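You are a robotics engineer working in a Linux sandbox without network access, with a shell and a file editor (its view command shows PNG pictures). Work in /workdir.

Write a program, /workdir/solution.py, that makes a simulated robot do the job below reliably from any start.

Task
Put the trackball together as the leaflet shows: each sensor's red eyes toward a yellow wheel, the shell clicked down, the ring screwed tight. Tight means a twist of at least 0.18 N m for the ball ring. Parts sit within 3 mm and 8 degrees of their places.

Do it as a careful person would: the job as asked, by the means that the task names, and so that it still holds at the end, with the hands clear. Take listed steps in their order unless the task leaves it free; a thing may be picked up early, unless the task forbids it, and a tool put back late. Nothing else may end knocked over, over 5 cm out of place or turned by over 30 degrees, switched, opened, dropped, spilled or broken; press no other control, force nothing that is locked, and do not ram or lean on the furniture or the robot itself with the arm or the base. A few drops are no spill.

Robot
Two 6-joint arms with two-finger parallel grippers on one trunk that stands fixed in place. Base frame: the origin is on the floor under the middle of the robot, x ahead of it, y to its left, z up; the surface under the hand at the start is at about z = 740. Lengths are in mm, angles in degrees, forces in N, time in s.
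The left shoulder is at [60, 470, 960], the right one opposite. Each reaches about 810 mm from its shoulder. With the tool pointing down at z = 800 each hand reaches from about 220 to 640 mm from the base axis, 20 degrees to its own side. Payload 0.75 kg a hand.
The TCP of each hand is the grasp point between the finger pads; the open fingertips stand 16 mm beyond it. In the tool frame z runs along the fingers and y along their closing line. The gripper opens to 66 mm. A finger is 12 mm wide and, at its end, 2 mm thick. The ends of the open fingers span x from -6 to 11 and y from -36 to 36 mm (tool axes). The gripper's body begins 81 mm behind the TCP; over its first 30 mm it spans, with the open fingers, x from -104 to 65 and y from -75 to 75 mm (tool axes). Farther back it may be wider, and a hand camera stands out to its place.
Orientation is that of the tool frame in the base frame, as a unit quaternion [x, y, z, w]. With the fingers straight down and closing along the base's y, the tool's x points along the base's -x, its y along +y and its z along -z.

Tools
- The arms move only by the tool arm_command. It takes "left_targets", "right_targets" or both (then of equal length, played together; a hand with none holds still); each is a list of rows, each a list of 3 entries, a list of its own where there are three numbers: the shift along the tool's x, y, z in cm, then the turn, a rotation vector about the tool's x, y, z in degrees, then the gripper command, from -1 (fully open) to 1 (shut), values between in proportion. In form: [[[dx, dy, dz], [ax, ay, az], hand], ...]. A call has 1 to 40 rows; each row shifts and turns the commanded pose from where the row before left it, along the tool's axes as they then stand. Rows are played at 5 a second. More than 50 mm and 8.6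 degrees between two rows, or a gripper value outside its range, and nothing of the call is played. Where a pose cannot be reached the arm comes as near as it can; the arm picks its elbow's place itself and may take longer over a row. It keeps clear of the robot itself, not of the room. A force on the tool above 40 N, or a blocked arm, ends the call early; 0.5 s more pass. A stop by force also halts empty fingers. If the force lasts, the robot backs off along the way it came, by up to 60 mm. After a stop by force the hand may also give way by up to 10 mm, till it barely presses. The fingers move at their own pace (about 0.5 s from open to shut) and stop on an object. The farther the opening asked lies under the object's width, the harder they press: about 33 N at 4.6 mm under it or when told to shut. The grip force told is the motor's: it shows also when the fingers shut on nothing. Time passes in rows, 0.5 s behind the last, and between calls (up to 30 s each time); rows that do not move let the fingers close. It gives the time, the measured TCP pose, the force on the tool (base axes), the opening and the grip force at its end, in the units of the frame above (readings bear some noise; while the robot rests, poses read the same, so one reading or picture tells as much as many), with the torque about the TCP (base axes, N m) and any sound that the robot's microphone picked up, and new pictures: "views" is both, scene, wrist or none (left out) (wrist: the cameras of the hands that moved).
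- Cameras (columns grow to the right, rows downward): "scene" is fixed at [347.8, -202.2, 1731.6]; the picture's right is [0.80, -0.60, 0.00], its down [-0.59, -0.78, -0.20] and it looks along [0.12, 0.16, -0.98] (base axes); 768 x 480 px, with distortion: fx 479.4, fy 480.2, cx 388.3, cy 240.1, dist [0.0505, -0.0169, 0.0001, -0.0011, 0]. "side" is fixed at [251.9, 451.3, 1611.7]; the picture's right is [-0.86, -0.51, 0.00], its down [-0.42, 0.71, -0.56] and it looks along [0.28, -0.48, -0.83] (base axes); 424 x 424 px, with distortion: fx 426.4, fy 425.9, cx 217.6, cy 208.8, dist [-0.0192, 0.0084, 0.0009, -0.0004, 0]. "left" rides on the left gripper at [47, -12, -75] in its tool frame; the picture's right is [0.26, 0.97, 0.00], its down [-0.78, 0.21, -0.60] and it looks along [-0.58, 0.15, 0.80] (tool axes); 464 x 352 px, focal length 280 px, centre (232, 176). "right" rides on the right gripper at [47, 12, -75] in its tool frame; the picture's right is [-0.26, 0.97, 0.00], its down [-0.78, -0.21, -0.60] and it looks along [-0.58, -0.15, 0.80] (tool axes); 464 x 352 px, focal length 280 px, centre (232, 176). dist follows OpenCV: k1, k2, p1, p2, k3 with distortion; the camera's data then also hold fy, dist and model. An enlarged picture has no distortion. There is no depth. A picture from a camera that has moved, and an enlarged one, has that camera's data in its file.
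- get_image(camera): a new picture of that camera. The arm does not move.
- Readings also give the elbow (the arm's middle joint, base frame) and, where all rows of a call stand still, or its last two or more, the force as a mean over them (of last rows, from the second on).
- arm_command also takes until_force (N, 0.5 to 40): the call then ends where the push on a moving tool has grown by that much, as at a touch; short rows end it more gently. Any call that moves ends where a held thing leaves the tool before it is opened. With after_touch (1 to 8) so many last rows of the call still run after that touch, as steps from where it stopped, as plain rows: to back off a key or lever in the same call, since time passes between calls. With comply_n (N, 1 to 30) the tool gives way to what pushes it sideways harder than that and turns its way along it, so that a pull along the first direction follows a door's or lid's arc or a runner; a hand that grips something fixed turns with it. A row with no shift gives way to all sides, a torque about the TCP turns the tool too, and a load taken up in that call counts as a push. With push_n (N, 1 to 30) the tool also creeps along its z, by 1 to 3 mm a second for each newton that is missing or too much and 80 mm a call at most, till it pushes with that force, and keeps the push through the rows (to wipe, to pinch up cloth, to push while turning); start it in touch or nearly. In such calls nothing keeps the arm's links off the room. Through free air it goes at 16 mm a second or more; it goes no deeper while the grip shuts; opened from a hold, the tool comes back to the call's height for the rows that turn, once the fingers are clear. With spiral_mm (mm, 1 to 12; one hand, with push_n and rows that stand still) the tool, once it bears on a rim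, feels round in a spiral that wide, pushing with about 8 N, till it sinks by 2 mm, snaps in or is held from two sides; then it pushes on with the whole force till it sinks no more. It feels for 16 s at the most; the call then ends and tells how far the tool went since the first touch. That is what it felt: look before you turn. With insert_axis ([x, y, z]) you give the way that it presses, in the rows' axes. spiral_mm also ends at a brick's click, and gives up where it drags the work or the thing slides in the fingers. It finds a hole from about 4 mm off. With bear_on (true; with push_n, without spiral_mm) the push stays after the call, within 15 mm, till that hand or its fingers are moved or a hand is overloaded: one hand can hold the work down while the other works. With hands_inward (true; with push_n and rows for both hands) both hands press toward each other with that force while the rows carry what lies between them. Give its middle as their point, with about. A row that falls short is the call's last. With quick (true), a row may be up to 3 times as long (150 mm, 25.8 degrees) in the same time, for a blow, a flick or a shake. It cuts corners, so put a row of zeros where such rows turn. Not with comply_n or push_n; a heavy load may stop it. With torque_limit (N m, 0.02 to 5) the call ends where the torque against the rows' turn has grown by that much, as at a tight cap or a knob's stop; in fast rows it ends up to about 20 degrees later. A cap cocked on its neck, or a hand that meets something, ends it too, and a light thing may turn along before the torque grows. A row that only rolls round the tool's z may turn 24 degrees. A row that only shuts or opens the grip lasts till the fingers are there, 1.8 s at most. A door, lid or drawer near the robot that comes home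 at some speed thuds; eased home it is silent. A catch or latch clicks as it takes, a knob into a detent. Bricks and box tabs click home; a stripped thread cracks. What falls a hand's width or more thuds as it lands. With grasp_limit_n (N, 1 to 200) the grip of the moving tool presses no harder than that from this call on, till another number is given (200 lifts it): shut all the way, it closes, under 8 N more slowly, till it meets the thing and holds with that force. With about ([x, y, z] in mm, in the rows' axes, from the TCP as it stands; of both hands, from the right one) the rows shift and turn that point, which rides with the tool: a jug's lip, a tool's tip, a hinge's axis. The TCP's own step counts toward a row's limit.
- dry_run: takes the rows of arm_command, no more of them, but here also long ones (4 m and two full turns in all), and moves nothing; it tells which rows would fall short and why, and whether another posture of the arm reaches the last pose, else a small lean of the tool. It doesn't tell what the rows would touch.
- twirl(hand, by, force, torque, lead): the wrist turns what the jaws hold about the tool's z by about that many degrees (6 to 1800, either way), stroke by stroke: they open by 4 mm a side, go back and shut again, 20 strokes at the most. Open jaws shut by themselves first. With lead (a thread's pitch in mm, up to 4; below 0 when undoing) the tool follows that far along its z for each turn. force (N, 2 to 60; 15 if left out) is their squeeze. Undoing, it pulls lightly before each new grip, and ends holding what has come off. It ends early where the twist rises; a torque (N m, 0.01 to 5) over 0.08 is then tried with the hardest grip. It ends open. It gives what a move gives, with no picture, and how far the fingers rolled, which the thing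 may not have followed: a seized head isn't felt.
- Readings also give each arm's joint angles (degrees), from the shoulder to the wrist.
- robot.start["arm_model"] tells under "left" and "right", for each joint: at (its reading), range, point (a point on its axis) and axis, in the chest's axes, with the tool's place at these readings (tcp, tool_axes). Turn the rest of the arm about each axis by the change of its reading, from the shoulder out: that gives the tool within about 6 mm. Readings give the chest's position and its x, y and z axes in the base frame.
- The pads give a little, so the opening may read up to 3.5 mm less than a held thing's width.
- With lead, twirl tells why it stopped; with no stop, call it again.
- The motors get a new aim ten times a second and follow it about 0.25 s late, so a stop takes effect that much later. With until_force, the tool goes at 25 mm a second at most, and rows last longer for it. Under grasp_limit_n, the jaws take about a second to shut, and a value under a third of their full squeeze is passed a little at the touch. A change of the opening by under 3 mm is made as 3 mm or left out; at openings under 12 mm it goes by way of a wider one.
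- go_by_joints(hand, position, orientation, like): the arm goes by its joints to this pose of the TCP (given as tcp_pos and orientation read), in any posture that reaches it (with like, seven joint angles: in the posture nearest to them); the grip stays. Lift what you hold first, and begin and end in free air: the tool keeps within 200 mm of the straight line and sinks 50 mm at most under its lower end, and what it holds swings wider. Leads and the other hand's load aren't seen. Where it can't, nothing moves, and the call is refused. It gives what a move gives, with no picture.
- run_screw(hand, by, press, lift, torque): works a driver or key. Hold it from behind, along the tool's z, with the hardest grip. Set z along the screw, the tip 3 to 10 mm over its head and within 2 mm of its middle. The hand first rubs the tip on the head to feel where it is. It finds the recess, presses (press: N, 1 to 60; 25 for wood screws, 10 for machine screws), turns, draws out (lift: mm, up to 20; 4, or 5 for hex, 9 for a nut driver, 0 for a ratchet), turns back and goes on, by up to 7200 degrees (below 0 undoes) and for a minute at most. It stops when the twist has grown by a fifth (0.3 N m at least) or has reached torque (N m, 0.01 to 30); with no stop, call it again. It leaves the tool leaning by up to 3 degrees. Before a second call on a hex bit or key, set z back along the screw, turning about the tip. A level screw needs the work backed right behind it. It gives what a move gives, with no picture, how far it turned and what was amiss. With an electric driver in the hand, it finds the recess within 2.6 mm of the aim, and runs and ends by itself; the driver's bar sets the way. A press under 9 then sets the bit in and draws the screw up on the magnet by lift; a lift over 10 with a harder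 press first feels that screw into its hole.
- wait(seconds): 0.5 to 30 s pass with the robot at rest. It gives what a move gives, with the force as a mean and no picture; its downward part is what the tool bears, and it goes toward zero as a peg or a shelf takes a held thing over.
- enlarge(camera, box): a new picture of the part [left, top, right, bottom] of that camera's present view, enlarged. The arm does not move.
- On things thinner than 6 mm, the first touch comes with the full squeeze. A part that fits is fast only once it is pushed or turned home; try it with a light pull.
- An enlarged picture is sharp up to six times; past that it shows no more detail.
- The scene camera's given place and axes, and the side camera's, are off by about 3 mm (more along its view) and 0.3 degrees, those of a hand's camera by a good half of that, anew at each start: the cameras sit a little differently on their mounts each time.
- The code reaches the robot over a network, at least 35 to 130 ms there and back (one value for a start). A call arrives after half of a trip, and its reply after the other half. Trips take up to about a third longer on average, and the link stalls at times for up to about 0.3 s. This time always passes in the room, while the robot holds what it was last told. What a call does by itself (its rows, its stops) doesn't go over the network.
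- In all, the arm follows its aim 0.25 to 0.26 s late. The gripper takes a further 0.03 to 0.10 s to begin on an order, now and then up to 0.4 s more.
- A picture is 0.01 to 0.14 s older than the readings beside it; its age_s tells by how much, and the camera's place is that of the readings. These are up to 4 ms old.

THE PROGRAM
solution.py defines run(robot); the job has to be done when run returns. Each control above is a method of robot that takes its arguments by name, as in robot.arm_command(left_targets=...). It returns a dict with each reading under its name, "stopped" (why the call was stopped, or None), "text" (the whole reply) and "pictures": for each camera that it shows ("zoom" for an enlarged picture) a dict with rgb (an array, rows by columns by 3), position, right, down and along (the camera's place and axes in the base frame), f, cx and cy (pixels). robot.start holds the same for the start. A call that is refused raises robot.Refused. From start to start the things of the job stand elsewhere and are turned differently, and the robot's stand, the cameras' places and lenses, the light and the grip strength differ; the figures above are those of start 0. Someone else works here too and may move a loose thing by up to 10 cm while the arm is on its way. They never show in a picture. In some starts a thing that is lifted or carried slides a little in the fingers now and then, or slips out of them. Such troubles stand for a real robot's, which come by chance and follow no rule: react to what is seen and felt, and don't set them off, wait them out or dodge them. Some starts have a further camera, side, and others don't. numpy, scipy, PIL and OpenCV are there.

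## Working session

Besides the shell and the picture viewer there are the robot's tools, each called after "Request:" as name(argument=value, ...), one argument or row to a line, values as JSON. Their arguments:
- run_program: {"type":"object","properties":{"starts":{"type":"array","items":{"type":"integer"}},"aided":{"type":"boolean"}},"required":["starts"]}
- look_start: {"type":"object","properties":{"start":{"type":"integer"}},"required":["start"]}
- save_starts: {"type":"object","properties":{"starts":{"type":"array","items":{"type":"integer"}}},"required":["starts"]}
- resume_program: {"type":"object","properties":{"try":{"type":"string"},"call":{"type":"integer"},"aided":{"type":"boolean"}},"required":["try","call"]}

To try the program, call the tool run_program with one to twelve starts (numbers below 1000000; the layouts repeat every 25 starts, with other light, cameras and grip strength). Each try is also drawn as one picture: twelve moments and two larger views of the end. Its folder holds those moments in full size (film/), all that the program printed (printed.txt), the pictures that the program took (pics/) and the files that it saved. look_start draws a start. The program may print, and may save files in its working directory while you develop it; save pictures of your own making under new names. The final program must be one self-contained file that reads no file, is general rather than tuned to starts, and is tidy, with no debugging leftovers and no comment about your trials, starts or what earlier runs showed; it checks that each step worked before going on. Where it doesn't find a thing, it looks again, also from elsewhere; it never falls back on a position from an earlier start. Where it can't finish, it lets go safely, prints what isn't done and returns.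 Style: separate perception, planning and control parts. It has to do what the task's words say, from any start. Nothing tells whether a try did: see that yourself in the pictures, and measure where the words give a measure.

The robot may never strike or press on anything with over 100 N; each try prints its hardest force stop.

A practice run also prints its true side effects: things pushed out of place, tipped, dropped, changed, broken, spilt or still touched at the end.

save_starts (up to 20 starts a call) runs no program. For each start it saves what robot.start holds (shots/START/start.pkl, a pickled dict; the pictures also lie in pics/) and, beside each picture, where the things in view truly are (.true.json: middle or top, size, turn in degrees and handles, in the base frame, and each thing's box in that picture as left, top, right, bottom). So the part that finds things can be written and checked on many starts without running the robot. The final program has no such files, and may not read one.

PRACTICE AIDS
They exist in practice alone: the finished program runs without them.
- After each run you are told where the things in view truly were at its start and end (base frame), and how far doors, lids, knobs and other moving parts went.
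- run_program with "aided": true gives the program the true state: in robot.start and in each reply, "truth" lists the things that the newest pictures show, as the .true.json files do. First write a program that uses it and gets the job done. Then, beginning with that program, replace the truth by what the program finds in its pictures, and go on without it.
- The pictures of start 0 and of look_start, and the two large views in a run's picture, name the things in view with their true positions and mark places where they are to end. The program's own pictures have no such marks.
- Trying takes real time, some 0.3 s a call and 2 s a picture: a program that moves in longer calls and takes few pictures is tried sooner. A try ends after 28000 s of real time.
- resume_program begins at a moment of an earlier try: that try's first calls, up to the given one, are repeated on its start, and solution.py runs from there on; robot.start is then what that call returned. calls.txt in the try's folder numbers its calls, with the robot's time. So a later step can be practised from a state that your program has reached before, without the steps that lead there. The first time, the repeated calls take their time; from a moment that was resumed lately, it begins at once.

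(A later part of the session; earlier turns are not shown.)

```bash
cd /workdir; cat src/60_arm*
```

```text
# ----------------------------------------------------------------------------- control: one arm

SLACK = np.array([0.31, 0.66, 0.42, 0.07, 0.08, 0.23])
AIM_SCATTER = np.array([0.11, 0.16, 0.23, 0.13, 0.22, 0.19])
STIFFNESS = np.radians([45.0, 150.0, 170.0, 10.0, 37.0, 10.0]) * 1000
ZERO_SPREAD = np.array([0.7, 0.7, 1.0, 1.5, 2.0, 2.0])
ZERO_DRIFT = np.array([0.1, 0.15, 0.15, 0.3, 0.3, 0.3])
FULL_OPENING = 66.0
TRANSIT = TABLE + 105
NO_FORCE = np.zeros(3)


class Setback(Exception):
    """A step did not go as planned; the job looks again and retries."""


class Arm:
    """Moves the point between the fingertips, making up for the joints' friction, sag and zero errors."""

    def __init__(self, robot, side):
        start = robot.start
        self.robot, self.side, self.sign = robot, side, 1 if side == "left" else -1
        chest = pose(start["chest position"], Rotation.from_matrix(np.array(start["chest axes"]).T).as_matrix())
        self.chain = Chain(start["arm_model"][side], chest)
        self.home = pose((120, 230 * self.sign, 950), DOWN)
        self.zero_error, self.zero_spread = np.zeros(6), np.diag(ZERO_SPREAD ** 2)
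        self.sag = np.array([0.0, 0.32, -0.55, 0.0, -0.08, 0.0])
        self.sag_spread = np.square([0.03, 0.15, 0.15, 0.04, 0.05, 0.05])
        self.sounds = ""
        self.take(start)
        self.aim, self.learnt_at, self.asked = self.hand, self.joints, FULL_OPENING
        lens = apply(inv(self.hand), start["pictures"][side]["position"])
        self.mount = pose(lens, turn(Z * -15 * self.sign) @ turn(Y * -36.65) @ turn(Z * 90))
        self.calibrated = self.oriented = False
        self.load = self.handling = None

    def take(self, reply):
        def read(name):
            return np.array(reply[f"{self.side}_{name}"], float)

        reading = pose(read("tcp_pos"), Rotation.from_quat(read("orientation")).as_matrix()) @ TIP
        rough = read("joint angles")[JOINTS]
        exact = self.chain.inverse(reading, rough)
        self.joints = rough if exact is None else exact
        self.opening, self.twist = float(read("gripper_width")), -read("wrist_torque") @ reading[:3, 2]
        self.sounds += "".join(line for line in reply["text"].splitlines() if line.startswith("heard"))
        self.force, CLOCK[0] = read("ft_force"), reply["time_s"]  #dev
        if "heard" in reply["text"]: log('   SOUND', [l for l in reply['text'].splitlines() if 'heard' in l][:2])  #dev

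    def call(self, control, **arguments):
        try:
            reply = control(**arguments)
        except self.robot.Refused as refusal:
            raise Setback(f"a move of the {self.side} arm was refused: {refusal}") from refusal
        self.take(reply)
        if reply["stopped"]:
            self.aim = self.chain.forward(self.joints)
            raise Setback(f"the {self.side} arm was {reply['stopped']}")

    @property
    def hand(self):
        return self.chain.forward(self.joints + self.zero_error)

    @property
    def carried(self):
        """The load where it is now."""
        return Thing(self.load.shape, self.hand @ self.load.frame)

    def learn_errors(self, seen, known, doubt):
        """Revise the joints' zero errors by a thing seen at one pose and known, within doubt, to be at another.

        Returns the seen pose as the revised hand has it.
        """
        held = inv(self.hand) @ seen
        drift = ZERO_DRIFT * min(1.0, 0.15 + np.abs(self.joints - self.learnt_at).max() / 40)
        self.zero_spread += np.diag(drift ** 2)
        _, points, axes = self.chain.links(self.joints + self.zero_error)
        effect = np.r_[np.radians(np.cross(axes, seen[:3, 3] - points)).T, axes.T]
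        miss = np.r_[known[:3, 3] - seen[:3, 3], turn_of(known[:3, :3] @ seen[:3, :3].T)]
        gain = self.zero_spread @ effect.T @ np.linalg.inv(effect @ self.zero_spread @ effect.T + np.diag(np.square(doubt)))
        self.zero_error = self.zero_error + gain @ miss
        self.zero_spread -= gain @ effect @ self.zero_spread
        self.learnt_at = self.joints
        return self.hand @ held

    def doubt_errors(self):
        self.zero_spread, self.oriented = np.diag(ZERO_SPREAD ** 2), False

    def send(self, steps):
        """Play (shift, turn) steps of the TCP, rounded as the robot rounds them, and keep track of the aim."""
        grip = float(np.clip(1 - 2 * self.asked / FULL_OPENING, -1, 1))
        for first in range(0, len(steps), 40):
            rows = []
            for shift, spin in steps[first:first + 40]:
                self.aim = stepped(self.aim, shift, spin)
                rows.append([(shift / 10).round(2).tolist(), spin.tolist(), grip])
            self.call(self.robot.arm_command, **{f"{self.side}_targets": rows})

    def play(self, aims):
        here, steps = self.aim, []
        for aim in aims:
            distance, twist = gap(here @ inv(TIP), aim @ inv(TIP))
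            for left in range(int(max(distance / 45, twist / 8.3)) + 1, 0, -1):
                change = TIP @ inv(here) @ blend(here, aim, 1 / left) @ inv(TIP)
                steps.append((change[:3, 3].round(1), turn_of(change[:3, :3]).round(1)))
                here = stepped(here, *steps[-1])
        self.send(steps)

    def aim_for(self, readings, way=0.0, force=NO_FORCE):
        """The aim that holds the joints at these readings while they go that way and the hand exerts that force."""
        tool, jacobian = self.chain.jacobian(readings)
        lever = np.linalg.norm((apply(tool, -110 * Z) - self.chain.points[1])[:2])
        lead = way * SLACK + jacobian[:3].T @ force * np.degrees(1) / STIFFNESS
        return self.chain.forward(readings + self.sag + lead - 0.00315 * lever * np.eye(6)[1])

    def follow(self, *legs, force=NO_FORCE):
        """Run through legs of true joint angles; returns how far each joint ends short, and whether it moved."""
        here, aims = self.joints, []
        for leg in legs:
            readings = np.array(leg) - self.zero_error
            ways = np.clip(np.diff(np.r_[[here], readings], axis=0) * len(leg) / 0.06, -1, 1)
            aims += [self.aim_for(joints, way, force) for joints, way in zip([here, *readings], [ways[0], *ways])]
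            self.sag_spread += (AIM_SCATTER / 3) ** 2 * min(1.0, 0.1 + np.abs(readings[-1] - here).max() / 40)
            here = readings[-1]
        self.play(aims + aims[-1:])
        return here - self.joints, np.abs(ways[-1]) > 0.9

    def follow_freely(self, *legs):
        """Follow legs through free air, and learn the joints' sag from where they end."""
        short, moved = self.follow(*legs)
        gain = moved * self.sag_spread / (self.sag_spread + AIM_SCATTER ** 2)
        self.sag += gain * np.clip(short, -1.0, 1.0)
        self.sag_spread *= 1 - gain

    def line(self, start, end, step):
        """True joint angles along a straight line, easing in and out."""
        distance, twist = gap(start, end)
        leg = [self.joints + self.zero_error]
        for share in eased(int(max(distance / step, twist / 4)) + 1, 0.5):
            leg.append(self.chain.inverse(blend(start, end, share), leg[-1]))
            if leg[-1] is None:
                raise Setback(f"the {self.side} arm cannot reach")
        return leg[1:]

    def glide(self, target, step=6.0):
        self.follow_freely(self.line(self.hand, target, step))

    def reachable(self, target):
        hand = self.chain.leaning(target)
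        if hand is None:
            raise Setback(f"the {self.side} arm cannot reach")
        return hand

    def raised(self, hand):
        return self.reachable(shifted(hand, Z * max(0.0, TRANSIT - hand[2, 3])))

    def rise(self):
        if self.hand[2, 3] < TRANSIT - 8:
            self.glide(self.raised(self.hand), 9.0)

    def swing(self, target):
        """Go by the joints, at a height between those of both ends."""
        start, end = self.joints + self.zero_error, self.chain.reach(target)
        distance, twist = gap(self.hand, target)
        leg = []
        for share in eased(int(max(distance / 26, twist / 4.7, *np.abs(end - start) / (4, 4, 4, 4, 4, 5))) + 2, 0.7):
            joints = start + (end - start) * share
            hand = self.chain.forward(joints)
            hand[2, 3] = self.hand[2, 3] + (target[2, 3] - self.hand[2, 3]) * share
            levelled = self.chain.inverse(hand, joints)
            leg.append(joints if levelled is None else levelled)
        self.follow_freely(leg)

    def travel(self, target):
        """Go to a pose in free air; unless it is near, go up, across and down."""
        target = self.reachable(target)
        far = np.linalg.norm((target - self.hand)[:2, 3]) > 35
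        if far or np.abs(self.chain.reach(target) - self.joints).max() > 40:
            self.rise()
            self.swing(self.raised(target))
        if gap(self.hand, target)[0] > 4 or not far:
            self.glide(target, 8.0)

    def park(self):
        if gap(self.hand, self.home)[0] > 40:
            self.rise()
            self.swing(self.home)

    def go_home(self):
        """Park by the robot's own joint move, which also makes the aim known."""
        if self.hand[2, 3] < TRANSIT + 55:
            self.park()
        joints = self.chain.reach(self.home)
        aim = self.aim_for(joints - self.zero_error)
        tcp = aim @ inv(TIP)
        self.call(self.robot.go_by_joints, hand=self.side, position=tcp[:3, 3].tolist(), like=np.insert(joints, 2, 0.0).tolist(),
                  orientation=Rotation.from_matrix(tcp[:3, :3]).as_quat().tolist())
        self.aim = aim

    def settle(self, target, within):
        """Come down onto the target, again and again until the hand is that near to it sideways."""
        for attempt in range(12):
            over = shifted(target, 2 * Z)
            if self.hand[2, 3] > over[2, 3]:
                self.follow_freely(self.line(self.hand, target, 3.0))
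            else:
                self.follow_freely(self.line(self.hand, over, 3.0), self.line(over, target, 3.0))
            miss = np.abs(self.hand[:3, 3] - target[:3, 3])
            if max(*miss[:2], miss[2] - 1.0) < within * (1 + max(0, attempt - 4) / 4):
                log('   settled', attempt + 1, rel(target, self.hand))  #dev
                return
        raise Setback(f"the {self.side} hand does not come to rest at its place")

    def nudge(self, shift):
        """Shift the aim slowly without turning it, which the arm does most truly."""
        count = int(np.ceil(np.linalg.norm(shift) / 0.9))
        self.play([shifted(self.aim, shift * (k + 1) / count) for k in range(count)])

    def sink(self, target, way=-Z):
        """Go that way until the hand is level with the target or held up; returns how far it is short."""
        lag = 0.0
        while True:
            short = (target - self.hand)[:3, 3] @ way
            if short < 0.6 or lag > 5.5:
                return short
            step = np.clip(short, 1.0, 4.0)
            self.nudge(way * step)
            lag += step - (short - (target - self.hand)[:3, 3] @ way)
            log('      sink', rel(target, self.hand), 'lag %.1f' % lag, self.force)  #dev

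    def lean(self, hand, force, rows=3):
        """Aim so far beyond the given pose that the soft joints press with this force there."""
        readings = self.chain.inverse(hand, self.joints + self.zero_error) - self.zero_error
        way = np.clip(self.chain.jacobian(readings)[1][:3].T @ force * np.degrees(10) / STIFFNESS, -1, 1)
        aim = self.aim_for(readings, way, force)
        self.play([blend(self.aim, aim, min(1.0, (k + 1) / rows)) for k in range(rows + 1)])

    def relax(self):
        self.lean(self.hand, NO_FORCE, 2)

    def haul(self, path, friction):
        """Drag what the fingers hold through these poses, making up for its friction and for what the hand lags."""
        lag = np.zeros(3)
        for target in path:
            way = unit((target - self.hand)[:3, 3] * [1, 1, 0])
            self.follow(self.line(self.hand, target, 5.0), force=friction * way + lag)
            lag += 0.08 * (target - self.hand)[:3, 3] * [1, 1, 0]
            log('      haul', (target - self.hand)[:3, 3], lag, self.force, self.opening)  #dev
            if np.linalg.norm(lag) > 8:
                raise Setback("the base does not slide")
        self.relax()

    def roll(self, degrees, pace):
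        """Turn the last joint alone, by at most pace degrees a row."""
        count = max(1, int(np.ceil(abs(degrees) / pace)))
        self.send([(np.zeros(3), Z * round(degrees / count, 1))] * count)

    def grip(self, opening):
        self.asked = opening
        self.play([self.aim] * 3)

    def let_go(self, opening):
        self.relax()
        self.load = None
        self.grip(opening)


def stepped(aim, shift, spin):
    return aim @ inv(TIP) @ pose(shift, turn(spin)) @ TIP


def eased(count, ease):
    """Shares of a way, from just after 0 to 1, closer together at both ends."""
    shares = (np.arange(count) + 1) / count
    return shares - ease * np.sin(2 * np.pi * shares) / (2 * np.pi)
```

```bash
cd /workdir; cat src/00_head* src/05_const* src/10_geometry* src/12_dev* src/20_shapes* src/30_edges*
```

```text
"""Assemble the trackball: rollers, sensors, shell, ball and ring, in the leaflet's order."""
import collections
import itertools

import cv2
import numpy as np
from scipy import ndimage
from scipy.spatial import ConvexHull
from scipy.spatial.transform import Rotation
DARK_LEVEL = 12.0
EDGE_LEVEL = 0.02
# ----------------------------------------------------------------------------- geometry

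X, Y, Z = np.eye(3)
DOWN = np.diag([-1.0, 1.0, -1.0])


def unit(v):
    v = np.asarray(v, float)
    return v / np.maximum(np.linalg.norm(v, axis=-1, keepdims=True), 1e-12)


def turn(vector):
    """Rotation matrix of a rotation vector in degrees."""
    return cv2.Rodrigues(np.radians(np.asarray(vector, float)))[0]


def turn_of(rotation):
    """Rotation vector, in degrees, of a rotation matrix."""
    return Rotation.from_matrix(rotation).as_rotvec(degrees=True)


def turn_between(a, b):
    """The shortest rotation that takes direction a to direction b."""
    axis = np.cross(unit(a), unit(b))
    return turn(unit(axis) * np.degrees(np.arctan2(np.linalg.norm(axis), unit(a) @ unit(b))))


def pose(position=(0, 0, 0), rotation=None):
    frame = np.eye(4)
    frame[:3, 3] = position
    if rotation is not None:
        frame[:3, :3] = rotation
    return frame


def flat(x, y, z, yaw):
    return pose((x, y, z), turn(Z * yaw))


def inv(frame):
    return pose(-frame[:3, :3].T @ frame[:3, 3], frame[:3, :3].T)


def apply(frame, points):
    return np.asarray(points, float) @ frame[:3, :3].T + frame[:3, 3]


def shifted(frame, shift):
    return pose(frame[:3, 3] + shift, frame[:3, :3])


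def blend(a, b, share):
    rotation = a[:3, :3] @ turn(turn_of(a[:3, :3].T @ b[:3, :3]) * share)
    return pose(a[:3, 3] + (b[:3, 3] - a[:3, 3]) * share, rotation)


def gap(a, b):
    """Distance and angle between two poses."""
    return np.linalg.norm(a[:3, 3] - b[:3, 3]), np.linalg.norm(turn_of(a[:3, :3].T @ b[:3, :3]))


def heading(vector):
    return np.degrees(np.arctan2(vector[1], vector[0]))


def angle(a, b):
    return np.degrees(np.arccos(np.clip(unit(a) @ unit(b), -1, 1)))


def wrap(degrees):
    return (degrees + 180) % 360 - 180


def spots(xs, ys):
    return np.array(list(itertools.product(xs, ys)), float)


def grid(xs, ys, z, spacing):
    xs, ys = (np.linspace(a, b, int(abs(b - a) / spacing) + 2) for a, b in (xs, ys))
    return np.insert(spots(xs, ys), 2, z, axis=1)


class Solid:
    """A convex body of one colour. Edges between nearly parallel faces count only as outline."""

    def __init__(self, corners, colour, trace=True):
        self.corners = np.asarray(corners, float)
        self.colour = np.asarray(colour, float)
        self.trace = trace
        hull = ConvexHull(self.corners)
        self.planes = hull.equations[np.unique(np.round(hull.equations, 4) + 0.0, axis=0, return_index=True)[1]]
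        ends, sides = [], []
        for i, (triangle, others) in enumerate(zip(hull.simplices, hull.neighbors)):
            for k, j in enumerate(others):
                if j > i and hull.equations[i, :3] @ hull.equations[j, :3] < 0.99999:
                    ends.append(self.corners[np.delete(triangle, k)])
                    sides.append(hull.equations[[i, j], :3])
        self.ends, self.sides = np.array(ends), np.array(sides)

    def moved(self, frame):
        return Solid(apply(frame, self.corners), self.colour, self.trace)


def block(xs, ys, zs, colour, trace=True):
    return Solid(list(itertools.product(xs, ys, zs)), colour, trace)


def prism(axis, span, outline, colour, trace=True):
    """An outline, given in the other two coordinates, drawn out along an axis."""
    return Solid([np.insert(np.array(p, float), axis, s) for p in outline for s in span], colour, trace)


def circle(radius, count=32, start=0.0):
    a = np.radians(start) + np.arange(count) * 2 * np.pi / count
    return radius * np.stack([np.cos(a), np.sin(a)], 1)


def tube(inner, outer, zs, colour, count=32, trace=True):
    a, b = circle(inner, count), circle(outer, count)
    return [prism(2, zs, [a[k - 1], a[k], b[k - 1], b[k]], colour, trace) for k in range(count)]


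class Shape:
    """A rigid thing made of solids, with points sampled along its edges."""

    def __init__(self, solids, spacing=1.0):
        self.solids = solids
        self.colours = np.array([s.colour for s in solids])
        self.corners = np.concatenate([s.corners for s in solids])
        self.middles = np.array([(s.corners.max(0) + s.corners.min(0)) / 2 for s in solids])
        self.radii = np.array([np.linalg.norm(s.corners - m, axis=1).max() for s, m in zip(solids, self.middles)])
        points, tangents, sides = [], [], []
        for solid in solids:
            for (a, b), side in zip(solid.ends, solid.sides) if solid.trace else ():
                count = max(1, int(np.linalg.norm(b - a) / spacing))
                points.append(a + np.outer((np.arange(count) + 0.5) / count, b - a))
                tangents.append(np.tile(unit(b - a), (count, 1)))
                sides.append(np.tile(side, (count, 1, 1)))
        if points:
            self.points, self.tangents, self.sides = map(np.concatenate, (points, tangents, sides))

    def cast(self, eye, rays):
        """Distance, solid (or -1) and face normal that each unit ray from the eye meets first."""
        depth, which, normal = np.full(len(rays), np.inf), np.full(len(rays), -1), np.zeros((len(rays), 3))
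        offsets = self.middles - eye
        miss = (offsets ** 2).sum(1) - (rays @ offsets.T) ** 2
        for k, solid in enumerate(self.solids):
            near = np.flatnonzero(miss[:, k] <= self.radii[k] ** 2)
            if not len(near):
                continue
            slope = rays[near] @ solid.planes[:, :3].T
            slope[np.abs(slope) < 1e-9] = 1e-9
            along = -(solid.planes[:, :3] @ eye + solid.planes[:, 3]) / slope
            entries = np.where(slope < 0, along, -np.inf)
            face, enter = entries.argmax(1), entries.max(1)
            hit = (enter > 0) & (enter < np.where(slope > 0, along, np.inf).min(1)) & (enter < depth[near])
            depth[near[hit]], which[near[hit]], normal[near[hit]] = enter[hit], k, solid.planes[face[hit], :3]
        return depth, which, normal

    def clearance(self, points):
        """A lower bound of each point's distance from the shape; negative inside."""
        return np.min([(points @ s.planes[:, :3].T + s.planes[:, 3]).max(1) for s in self.solids], 0)
import pickle  #dev
CLOCK, NOTES = [0.0], [0]  #dev
np.set_printoptions(suppress=True, precision=2, linewidth=200)  #dev
def log(*words): print('%4d' % CLOCK[0], *words)  #dev
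def fmt(F): return '[%.1f %.1f %.1f | %.1f %.1f yaw %.1f]' % (*F[:3, 3], *np.degrees(np.arcsin(F[2, :2])), heading(F[:3, 0]))  #dev
def rel(A, B): D = inv(A) @ B; return '(%.2f %.2f %.2f | %.1f %.1f %.1f)' % (*D[:3, 3], *turn_of(D[:3, :3]))  #dev
def name_of(shape): return KINDS[shape][0] if shape in KINDS else 'fingers'  #dev
def note(view, shape, guesses, others, fit, radius, swing, text):  #dev
    NOTES[0] += 1  #dev
    log('  see#%d' % NOTES[0], name_of(shape), 'r%d' % radius, text, 'n%d' % fit.count, rel(guesses[0], fit.frame))  #dev
    rest = [(name_of(s), f, abs(s.corners[:, 1]).min() * 2 + 0.1) for s, f in others]  #dev
    pickle.dump((view.picture, view.frame, name_of(shape), guesses, rest, fit.frame, radius, swing), open('see_%03d.pkl' % NOTES[0], 'wb'))  #dev
# ----------------------------------------------------------------------------- the shapes of the things

INK, BLACK, RUBBER, GREY, STEEL = (25, 25, 27), (32, 32, 34), (55, 56, 60), (85, 88, 94), (150, 150, 150)
WHITE, CREAM, BUTTON, YELLOW = (222, 220, 210), (225, 215, 185), (130, 130, 132), (220, 165, 40)
GREEN, RED, BLUE, SKY, SLATE = (35, 115, 60), (190, 45, 42), (45, 75, 135), (120, 170, 205), (75, 110, 145)

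TABLE = 740.0
TIP = pose((2.3, 0.0, 18.0))
SIDES = (-1, 1)


def finger(side, opening):
    inner = opening / 2
    wedge = [(x, side * (inner + y), z) for x, z in ((4.83, 0.0), (-4.83, -0.6)) for y in (-0.05, 1.85)]
    wedge += [(x, side * (inner + y), -80) for x, y in ((21.0, 7.6), (-34.3, 8.2), (20.6, 37.5), (-34.3, 37.5))]
    knuckle = prism(1, (side * (inner + 7), side * (inner + 28)), circle(11.5, 12) + (13.75, -66.6), INK, False)
    return [Solid(wedge, INK), knuckle]


def fingers(opening):
    return Shape(finger(-1, opening) + finger(1, opening))


def cradles(spans, end, floor, axis, colour):
    """Two forks and two end walls for an axle along x."""
    seat, top, solids = axis - 3.1, axis + 3.5, []
    for span in spans:
        solids.append(block(span, (-6.35, 6.35), (floor, seat), colour))
        for s in SIDES:
            prong = [(s * 3.26, seat), (s * 6.35, seat), (s * 6.35, top), (s * 4.53, top), (s * 3.26, top - 2)]
            solids.append(prism(0, span, prong, colour))
    for s in SIDES:
        wall = [(s * end, floor), (s * (end + 2.1), floor), (s * (end + 2.1), top), (s * (end + 1.16), top), (s * end, top - 2.1)]
        solids.append(prism(1, (-6.35, 6.35), wall, colour))
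    return solids


def encoder_cradles(floor, axis, colour):
    return cradles([(-16.1, -10.95), (20.95, 26.55)], 26.5, floor, axis, colour)


def idler_cradles(floor, axis, colour):
    return cradles([(-18.05, -12.45), (12.45, 18.05)], 18.0, floor, axis, colour)


def slot(inner, outer, zs, bevel, colour):
    """A pocket for a board that stands across x; inner and outer are half sizes."""
    solids = []
    for s, axis in itertools.product(SIDES, (0, 1)):
        a, b, reach = s * inner[axis], s * outer[axis], outer[1 - axis]
        outline = [(a, zs[0]), (b, zs[0]), (b, zs[1]), (a + s * bevel, zs[1]), (a, zs[1] - bevel)]
        solids.append(prism(1 - axis, (-reach, reach), outline, colour))
    return solids


def placed(solids, frame):
    return [solid.moved(frame) for solid in solids]


# Places in the base's frame: its origin is on the table, the circuit board with the switches lies toward -y.
NECK = 12.65
ENCODER_SEATS = [flat(-13.1, NECK + 21.93, 20, 0), flat(21.93, NECK - 13.1, 20, 90)]
IDLER_SEAT = flat(-15.6, NECK - 15.6, 20, -45)
SENSOR_SEATS = [seat @ pose((-32.62, 0, 0)) for seat in ENCODER_SEATS]
SHELL_SEAT = pose((0, 0, 8))
BALL_SEAT = pose((0, NECK, 31))
RING_SEAT = pose((0, NECK, 38))
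RING_TRAVEL = 3.0


def base_solids():
    solids = [block((-54.65, 54.65), (-67.05, 67.05), (2, 7.95), GREY)]
    for s in SIDES:
        solids.append(block((s * 49.78, s * 51.67), (-64.1, 64.1), (7.95, 12.3), GREY))
        solids.append(block((-51.67, 51.67), (s * 62.2, s * 64.1), (7.95, 12.3), GREY))
        solids.append(block((s * 18.5, s * 31.45), (-53.35, -47.5), (9.6, 15.85), BLACK))
        solids.append(block((s * 23.4, s * 26.55), (-51.5, -49.35), (15.85, 17.2), RED))
    solids += [block((-42, 42), (-58.4, -42.45), (7.95, 9.6), GREEN), block((-9, 9), (-53.6, -47.25), (9.6, 12.6), BLACK)]
    for seat in ENCODER_SEATS:
        solids += placed(encoder_cradles(-12.05, 0, WHITE), seat)
    for seat in SENSOR_SEATS:
        solids += placed(slot((0.85, 12.15), (3.82, 15.12), (-12.05, -4.07), 1.11, BLACK), seat)
    return solids + placed(idler_cradles(-12.05, 0, WHITE), IDLER_SEAT)


def shell_solids():
    buttons = [block((s * 5.2, s * 44.85), (-60.15, -38.45), (27.1, 30.2), BUTTON) for s in SIDES]
    neck = placed(tube(20.0, 22.7, (27.1, 31.9), CREAM), pose((0, NECK, 0)))
    return [block((-55, 55), (-67.5, 67.5), (0, 27.1), CREAM)] + buttons + neck


def holder_solids(half_width):
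    return [block((-half_width, half_width), (-85, 85), (0, 10), SKY), block((-half_width, half_width), (81, 85), (10, 28), SKY)]


SENSOR_STANDS = [pose((50.5, 31.8, 22)), pose((50.5, -42.5, 22))]


def roller_holder_solids():
    solids = holder_solids(85) + placed(idler_cradles(10, 23, SLATE), pose((-38.6, -54.6, 0)))
    for y in (44.7, -2.4):
        solids += placed(encoder_cradles(10, 23, SLATE), pose((-38.6, y, 0)))
    for stand in SENSOR_STANDS:
        solids += placed(slot((1.7, 13.2), (4.1, 15.6), (-12, -4.9), 0.05, SLATE), stand)
    return solids


def rod(span, radius, colour):
    return prism(0, span, circle(radius, 40), colour)


BASE = Shape(base_solids(), 0.7)
ENCODER = Shape([rod((-25.55, 25.55), 3.02, STEEL), rod((-8.95, 18.4), 5.98, RUBBER), rod((-22.5, -19.9), 10, YELLOW)], 0.4)
IDLER = Shape([rod((-17.35, 17.35), 3.02, STEEL), rod((-11.05, 11.05), 6, WHITE)], 0.4)
SENSOR = Shape([block((-0.8, 0.8), (-12, 12), (-12, 12), GREEN), block((0.8, 4.75), (-6, 6), (5.65, 11.3), BLACK)], 0.4)
SHELL = Shape(shell_solids(), 0.8)
BALL = Shape([Solid([(*p, 19.05 * np.sin(a)) for a in np.radians(np.arange(-84, 85, 12)) for p in circle(19.05 * np.cos(a), 30)], RED)], 1.0)
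RING = Shape(tube(17.33, 26, (6, 10), BLUE, 48) + tube(23, 26.6, (0, 8.3), BLUE, 24, False), 0.5)
ROLLER_HOLDER = Shape(roller_holder_solids(), 1.0)
SHELL_HOLDER = Shape(holder_solids(110) + placed(tube(10.5, 14.5, (10, 16), SKY, 16), pose((72, 35, 0))), 1.5)
LEAFLET = Shape([prism(0, (-210, 210), [(0, 0), (0, 4), (186, 265), (193, 265), (193, 0)], WHITE)], 4.0)
DECK = Shape([block((-200, 170), (-650, 650), (0, 815), INK, False)])


class Thing:
    def __init__(self, shape, frame):
        self.shape, self.frame = shape, frame

    @property
    def body(self):
        return self.shape, self.frame

    @property
    def place(self):
        return self.frame[:3, 3]
# ----------------------------------------------------------------------------- perception: fitting shapes to edges

class View:
    """A picture with its pinhole camera; frame is the camera's pose in the axes that things are fitted in."""

    def __init__(self, picture, frame=None):
        self.picture, self.rgb = picture, picture["rgb"]
        self.f, self.centre = picture["f"], np.array([picture["cx"], picture["cy"]]) - 0.5
        self.size = np.array(self.rgb.shape[1::-1])
        self.frame = camera_pose(picture) if frame is None else frame
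        self.log = cv2.GaussianBlur(np.log(self.rgb.astype(np.float32) + DARK_LEVEL), (0, 0), 0.8)

    def project(self, points):
        local = apply(inv(self.frame), points)
        return self.centre + self.f * local[..., :2] / np.maximum(local[..., 2:], 1.0)

    def rays(self, pixels):
        plane = (np.asarray(pixels, float) - self.centre) / self.f
        return unit(np.concatenate([plane, np.ones_like(plane[..., :1])], -1)) @ self.frame[:3, :3].T

    def at_height(self, pixels, z):
        rays = self.rays(pixels)
        return self.frame[:3, 3] + rays * ((z - self.frame[2, 3]) / rays[..., 2:])

    def inside(self, pixels, margin=0):
        return ((pixels >= margin) & (pixels <= self.size - 1 - margin)).all(-1)

    def scale(self, point):
        """Pixels per millimetre at a point."""
        return self.f / max(apply(inv(self.frame), point)[2], 1.0)


def camera_pose(picture):
    axes = np.array([picture["right"], picture["down"], picture["along"]], float).T
    return pose(picture["position"], Rotation.from_matrix(axes).as_matrix())


def sample(image, pixels):
    pixels = pixels.astype(np.float32)
    return cv2.remap(image, pixels[..., 0], pixels[..., 1], cv2.INTER_LINEAR, borderMode=cv2.BORDER_REPLICATE)


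def first_hits(view, pixels, things):
    """Distance, thing, colour (nan: nothing) and normal that is seen at each pixel."""
    rays = view.rays(pixels)
    depth, owner = np.full(len(rays), np.inf), np.full(len(rays), -1)
    colour, normal = np.full((len(rays), 3), np.nan), np.zeros((len(rays), 3))
    for k, (shape, frame) in enumerate(things):
        d, which, n = shape.cast(apply(inv(frame), view.frame[:3, 3]), rays @ frame[:3, :3])
        nearer = d < depth
        depth[nearer], owner[nearer] = d[nearer], k
        colour[nearer], normal[nearer] = shape.colours[which[nearer]], n[nearer] @ frame[:3, :3].T
    return depth, owner, colour, normal


class Outline:
    """The edge points of a shape that a view should show, and the change of colour across each."""

    def __init__(self, view, shape, frame, others=(), most=900, margin=3.0):
        self.view = view
        to_eye = apply(inv(frame), view.frame[:3, 3]) - shape.points
        facing = np.einsum("nkj,nj->nk", shape.sides, unit(to_eye)) > 0
        smooth = (shape.sides[:, 0] * shape.sides[:, 1]).sum(1) > 0.9
        keep = np.where(smooth, facing.sum(1) == 1, facing.any(1))
        keep &= view.inside(view.project(apply(frame, shape.points)), 3)
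        index = np.flatnonzero(keep)
        index = index[np.linspace(0, len(index) - 1, min(len(index), 3 * most)).astype(int)]
        self.index, self.points, self.tangents = index, shape.points[index], shape.tangents[index]
        self.step, self.weight = np.zeros((len(index), 3)), np.ones(len(index))
        if not len(index):
            return
        pixels, normals = self.locate(frame)
        distance = np.linalg.norm(to_eye[index], axis=1)
        own = [(shape, frame)]
        eye = apply(inv(frame), view.frame[:3, 3])
        keep = shape.cast(eye, -unit(to_eye[index]))[0] > distance - 0.4
        for side in (-margin, 0, margin) if others else ():
            keep &= first_hits(view, pixels + side * normals, others)[0] > distance - 0.4
        (d0, _, c0, n0), (d1, _, c1, n1) = (first_hits(view, pixels + s * normals, own) for s in (-1.2, 1.2))
        step = np.log(c1 + DARK_LEVEL) - np.log(c0 + DARK_LEVEL)
        same = np.abs(step).max(1) < 0.01
        keep &= ~(same & ((n0 * n1).sum(1) > 0.85)) & (np.isfinite(d0) | np.isfinite(d1))
        step = np.nan_to_num(step)
        known = np.linalg.norm(step, axis=1) > 0.6
        self.step = np.where(known[:, None], unit(step), 0.0)
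        self.weight = np.where(same, 0.5, 1.0)
        keep = np.flatnonzero(keep)
        self.select(keep[np.linspace(0, len(keep) - 1, min(len(keep), most)).astype(int)])

    def select(self, keep):
        for name in ("index", "points", "tangents", "step", "weight"):
            setattr(self, name, getattr(self, name)[keep])

    def locate(self, frame):
        pixels = self.view.project(apply(frame, self.points))
        along = unit(self.view.project(apply(frame, self.points + 0.1 * self.tangents)) - pixels)
        return pixels, along[:, ::-1] * [-1, 1]

    def responses(self, frame, reach):
        """Edge strength along each point's normal, from -reach to reach pixels."""
        pixels, normals = self.locate(frame)
        offsets = np.arange(-reach - 1, reach + 2)
        line = pixels[:, None] + normals[:, None] * offsets[None, :, None]
        along = normals[:, None, ::-1] * [-1, 1]
        profile = sum(sample(self.view.log, line + s * along) for s in (-1.0, 0.0, 1.0)) / 3
        slope = (profile[:, 2:] - profile[:, :-2]) / 2
        signed = np.einsum("nkc,nc->nk", slope, self.step)
        return pixels, normals, np.where(self.step.any(1)[:, None], signed, np.linalg.norm(slope, axis=2))

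    def search(self, frame, reach):
        """Note the strongest few edges that cross each point's normal."""
        self.pixels, self.normals, strength = self.responses(frame, reach + 1)
        left, mid, right = strength[:, :-2], strength[:, 1:-1], strength[:, 2:]
        peaks = np.where((mid > left) & (mid >= right) & (mid > EDGE_LEVEL), mid, 0)
        fine = 0.5 * (left - right) / np.minimum(left - 2 * mid + right, -1e-6)
        best = np.argsort(-peaks, axis=1)[:, :3]
        self.strength = np.take_along_axis(peaks, best, 1)
        self.offsets = best - reach + np.clip(np.take_along_axis(fine, best, 1), -0.5, 0.5)
        self.strength[self.strength < 0.2 * self.strength[:, :1]] = 0

    def misses(self, frame, points=None):
        """Signed distance in pixels to the nearest noted edge, and that edge's strength."""
        moved = self.view.project(apply(frame, self.points if points is None else points)) - self.pixels
        miss = np.where(self.strength > 0, (moved * self.normals).sum(1)[:, None] - self.offsets, 1e3)
        nearest = np.abs(miss).argmin(1)[:, None]
        return np.take_along_axis(miss, nearest, 1)[:, 0], np.take_along_axis(self.strength, nearest, 1)[:, 0]

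    def jacobian(self, frame):
        """Pixels along the normals per shift (mm) and turn (degrees) about the shape's origin."""
        lever = self.points @ frame[:3, :3].T
        local = apply(inv(self.view.frame), lever + frame[:3, 3])
        pull = np.c_[self.normals, -(self.normals * local[:, :2]).sum(1) / local[:, 2]] * self.view.f / local[:, 2:]
        pull = pull @ self.view.frame[:3, :3].T
        return np.c_[pull, np.radians(np.cross(lever, pull))]


class Fit:
    """A fitted pose, the share of the expected edges that were found, and the pose's uncertainty."""

    def __init__(self, frame, score=0.0, count=0, spread=None):
        self.frame, self.score, self.count = frame, score, count
        self.spread = np.full(6, np.inf) if spread is None else spread


def fit_shape(views, shape, frame, others=(), **options):
    return fit_shapes([(view, shape) for view in views], frame, others, **options)


def fit_shapes(seen, frame, others=(), reaches=(8, 4, 3), slack=(20, 20, 20, 10, 10, 10), most=700, prior=None):
    """Pull shapes onto the edges of their views; slack is how far each freedom may go from the prior."""
    guess, stiffness = frame if prior is None else prior, np.diag(4.0 / np.square(np.asarray(slack, float)))
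    for reach in reaches:
        outlines = [Outline(view, shape, frame, others, most) for view, shape in seen]
        outlines = [o for o in outlines if len(o.index) > 5]
        if not outlines:
            return Fit(frame)
        for outline in outlines:
            outline.search(frame, reach)
        for width in np.geomspace(1.3 * reach, max(0.45 * reach, 1.5), 6):
            away = np.r_[frame[:3, 3] - guess[:3, 3], turn_of(frame[:3, :3] @ guess[:3, :3].T)]
            normal, pull = stiffness.copy(), -stiffness @ away
            for outline in outlines:
                miss, strength = outline.misses(frame)
                weight = outline.weight * np.minimum(strength / 0.12, 1) * np.maximum(1 - (miss / width) ** 2, 0) ** 2
                jacobian = outline.jacobian(frame)
                normal += jacobian.T @ (jacobian * weight[:, None])
                pull -= jacobian.T @ (weight * miss)
            step = np.linalg.solve(normal, pull)
            frame = pose(frame[:3, 3] + step[:3], turn(step[3:]) @ frame[:3, :3])
    weights = np.concatenate([o.weight for o in outlines])
    found = np.concatenate([np.abs(o.misses(frame)[0]) < 1.0 for o in outlines])
    return Fit(frame, weights[found].sum() / weights.sum(), int(found.sum()), 2 * np.sqrt(np.diag(np.linalg.inv(normal))))


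def edge_votes(outline, frame, radius, stride):
    """How well the outline meets edges when it is slid over the picture by up to radius pixels."""
    small = cv2.resize(cv2.GaussianBlur(outline.view.log, (0, 0), 0.6 * stride), None, fx=1 / stride, fy=1 / stride,
                       interpolation=cv2.INTER_AREA)
    reach = int(radius / stride)
    pad = reach + 2
    gy, gx = (np.pad(g, ((pad, pad), (pad, pad), (0, 0))) for g in np.gradient(small, axis=(0, 1)))
    votes = np.zeros((2 * reach + 1, 2 * reach + 1), np.float32)
    pixels, normals = outline.locate(frame)
    seen = outline.view.inside(pixels)
    for pixel, (nx, ny), step, weight in zip(pixels[seen], normals[seen], outline.step[seen], outline.weight[seen]):
        u, v = np.round((pixel + 0.5) / stride - 0.5).astype(int) + 2
        window = np.s_[v:v + 2 * reach + 1, u:u + 2 * reach + 1]
        tint = (step if step.any() else np.full(3, 0.58)).astype(np.float32)
        ax, ay = gx[window] @ tint, gy[window] @ tint
        across = ax * nx + ay * ny
        across = across if step.any() else np.abs(across)
        votes += weight * np.maximum(across - np.abs(ay * nx - ax * ny), 0) / (np.hypot(ax, ay) + 0.06)
    return votes / max(outline.weight.sum(), 1.0), reach


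def find_shape(view, shape, guesses, others=(), radius=12.0, slack=(20, 20, 20, 10, 10, 10), swing=False):
    """Search a view for a shape up to radius mm from the guessed poses, and fit the best matches.

    With swing a guess is turned about the camera, as when the camera's direction is in doubt; else it is shifted.
    """
    eye, peaks = view.frame[:3, 3], []
    for guess in guesses:
        outline = Outline(view, shape, guess, others, most=220)
        if len(outline.index) < 8:
            continue
        middle = apply(guess, outline.points.mean(0))
        reach = radius * view.scale(middle)
        stride = int(np.clip(np.ceil(reach / 30), 2, 4))
        votes, half = edge_votes(outline, guess, reach, stride)
        for v, u in np.argwhere((votes == ndimage.maximum_filter(votes, 5)) & (votes > 0.7 * votes.max())):
            ray = view.rays(view.project(middle) + (np.array([u, v]) - half) * stride)
            swivel = pose(eye, turn_between(middle - eye, ray)) @ pose(-eye)
            peaks.append((votes[v, u], stride, swivel @ guess if swing else shifted(guess, apply(swivel, middle) - middle)))
    peaks.sort(key=lambda peak: -peak[0])
    fits = [fit_shape([view], shape, start, others, reaches=(3 * stride + 2, 5, 3, 3), slack=slack, most=450)
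            for votes, stride, start in peaks[:3 + len(guesses) // 3] if votes > 0.7 * peaks[0][0]]
    return max(fits, key=lambda fit: fit.score, default=Fit(guesses[0]))


def tint(colours):
    log = np.log(np.asarray(colours, float) + DARK_LEVEL)
    return log - log.mean(-1, keepdims=True)


def likeness(view, shape, frame, others=()):
    """The least share, over the shape's colours, of its surface in view that has about the right tint."""
    corners = np.clip(view.project(apply(frame, shape.corners)), 0, view.size - 1)
    pixels = spots(*np.linspace(corners.min(0), corners.max(0), 45).T)
    _, owner, colours, _ = first_hits(view, pixels, [(shape, frame), *others])
    if (owner == 0).sum() < 30:
        return 0.0
    colours, seen = colours[owner == 0], tint(sample(view.rgb, pixels[None, owner == 0])[0])
    right = np.linalg.norm(seen - tint(colours), axis=1) < 0.17 + 0.5 * np.linalg.norm(tint(colours), axis=1)
    groups = [(colours == colour).all(1) for colour in np.unique(colours, axis=0)]
    return min(right[group].mean() for group in groups if group.mean() > 0.05)
```

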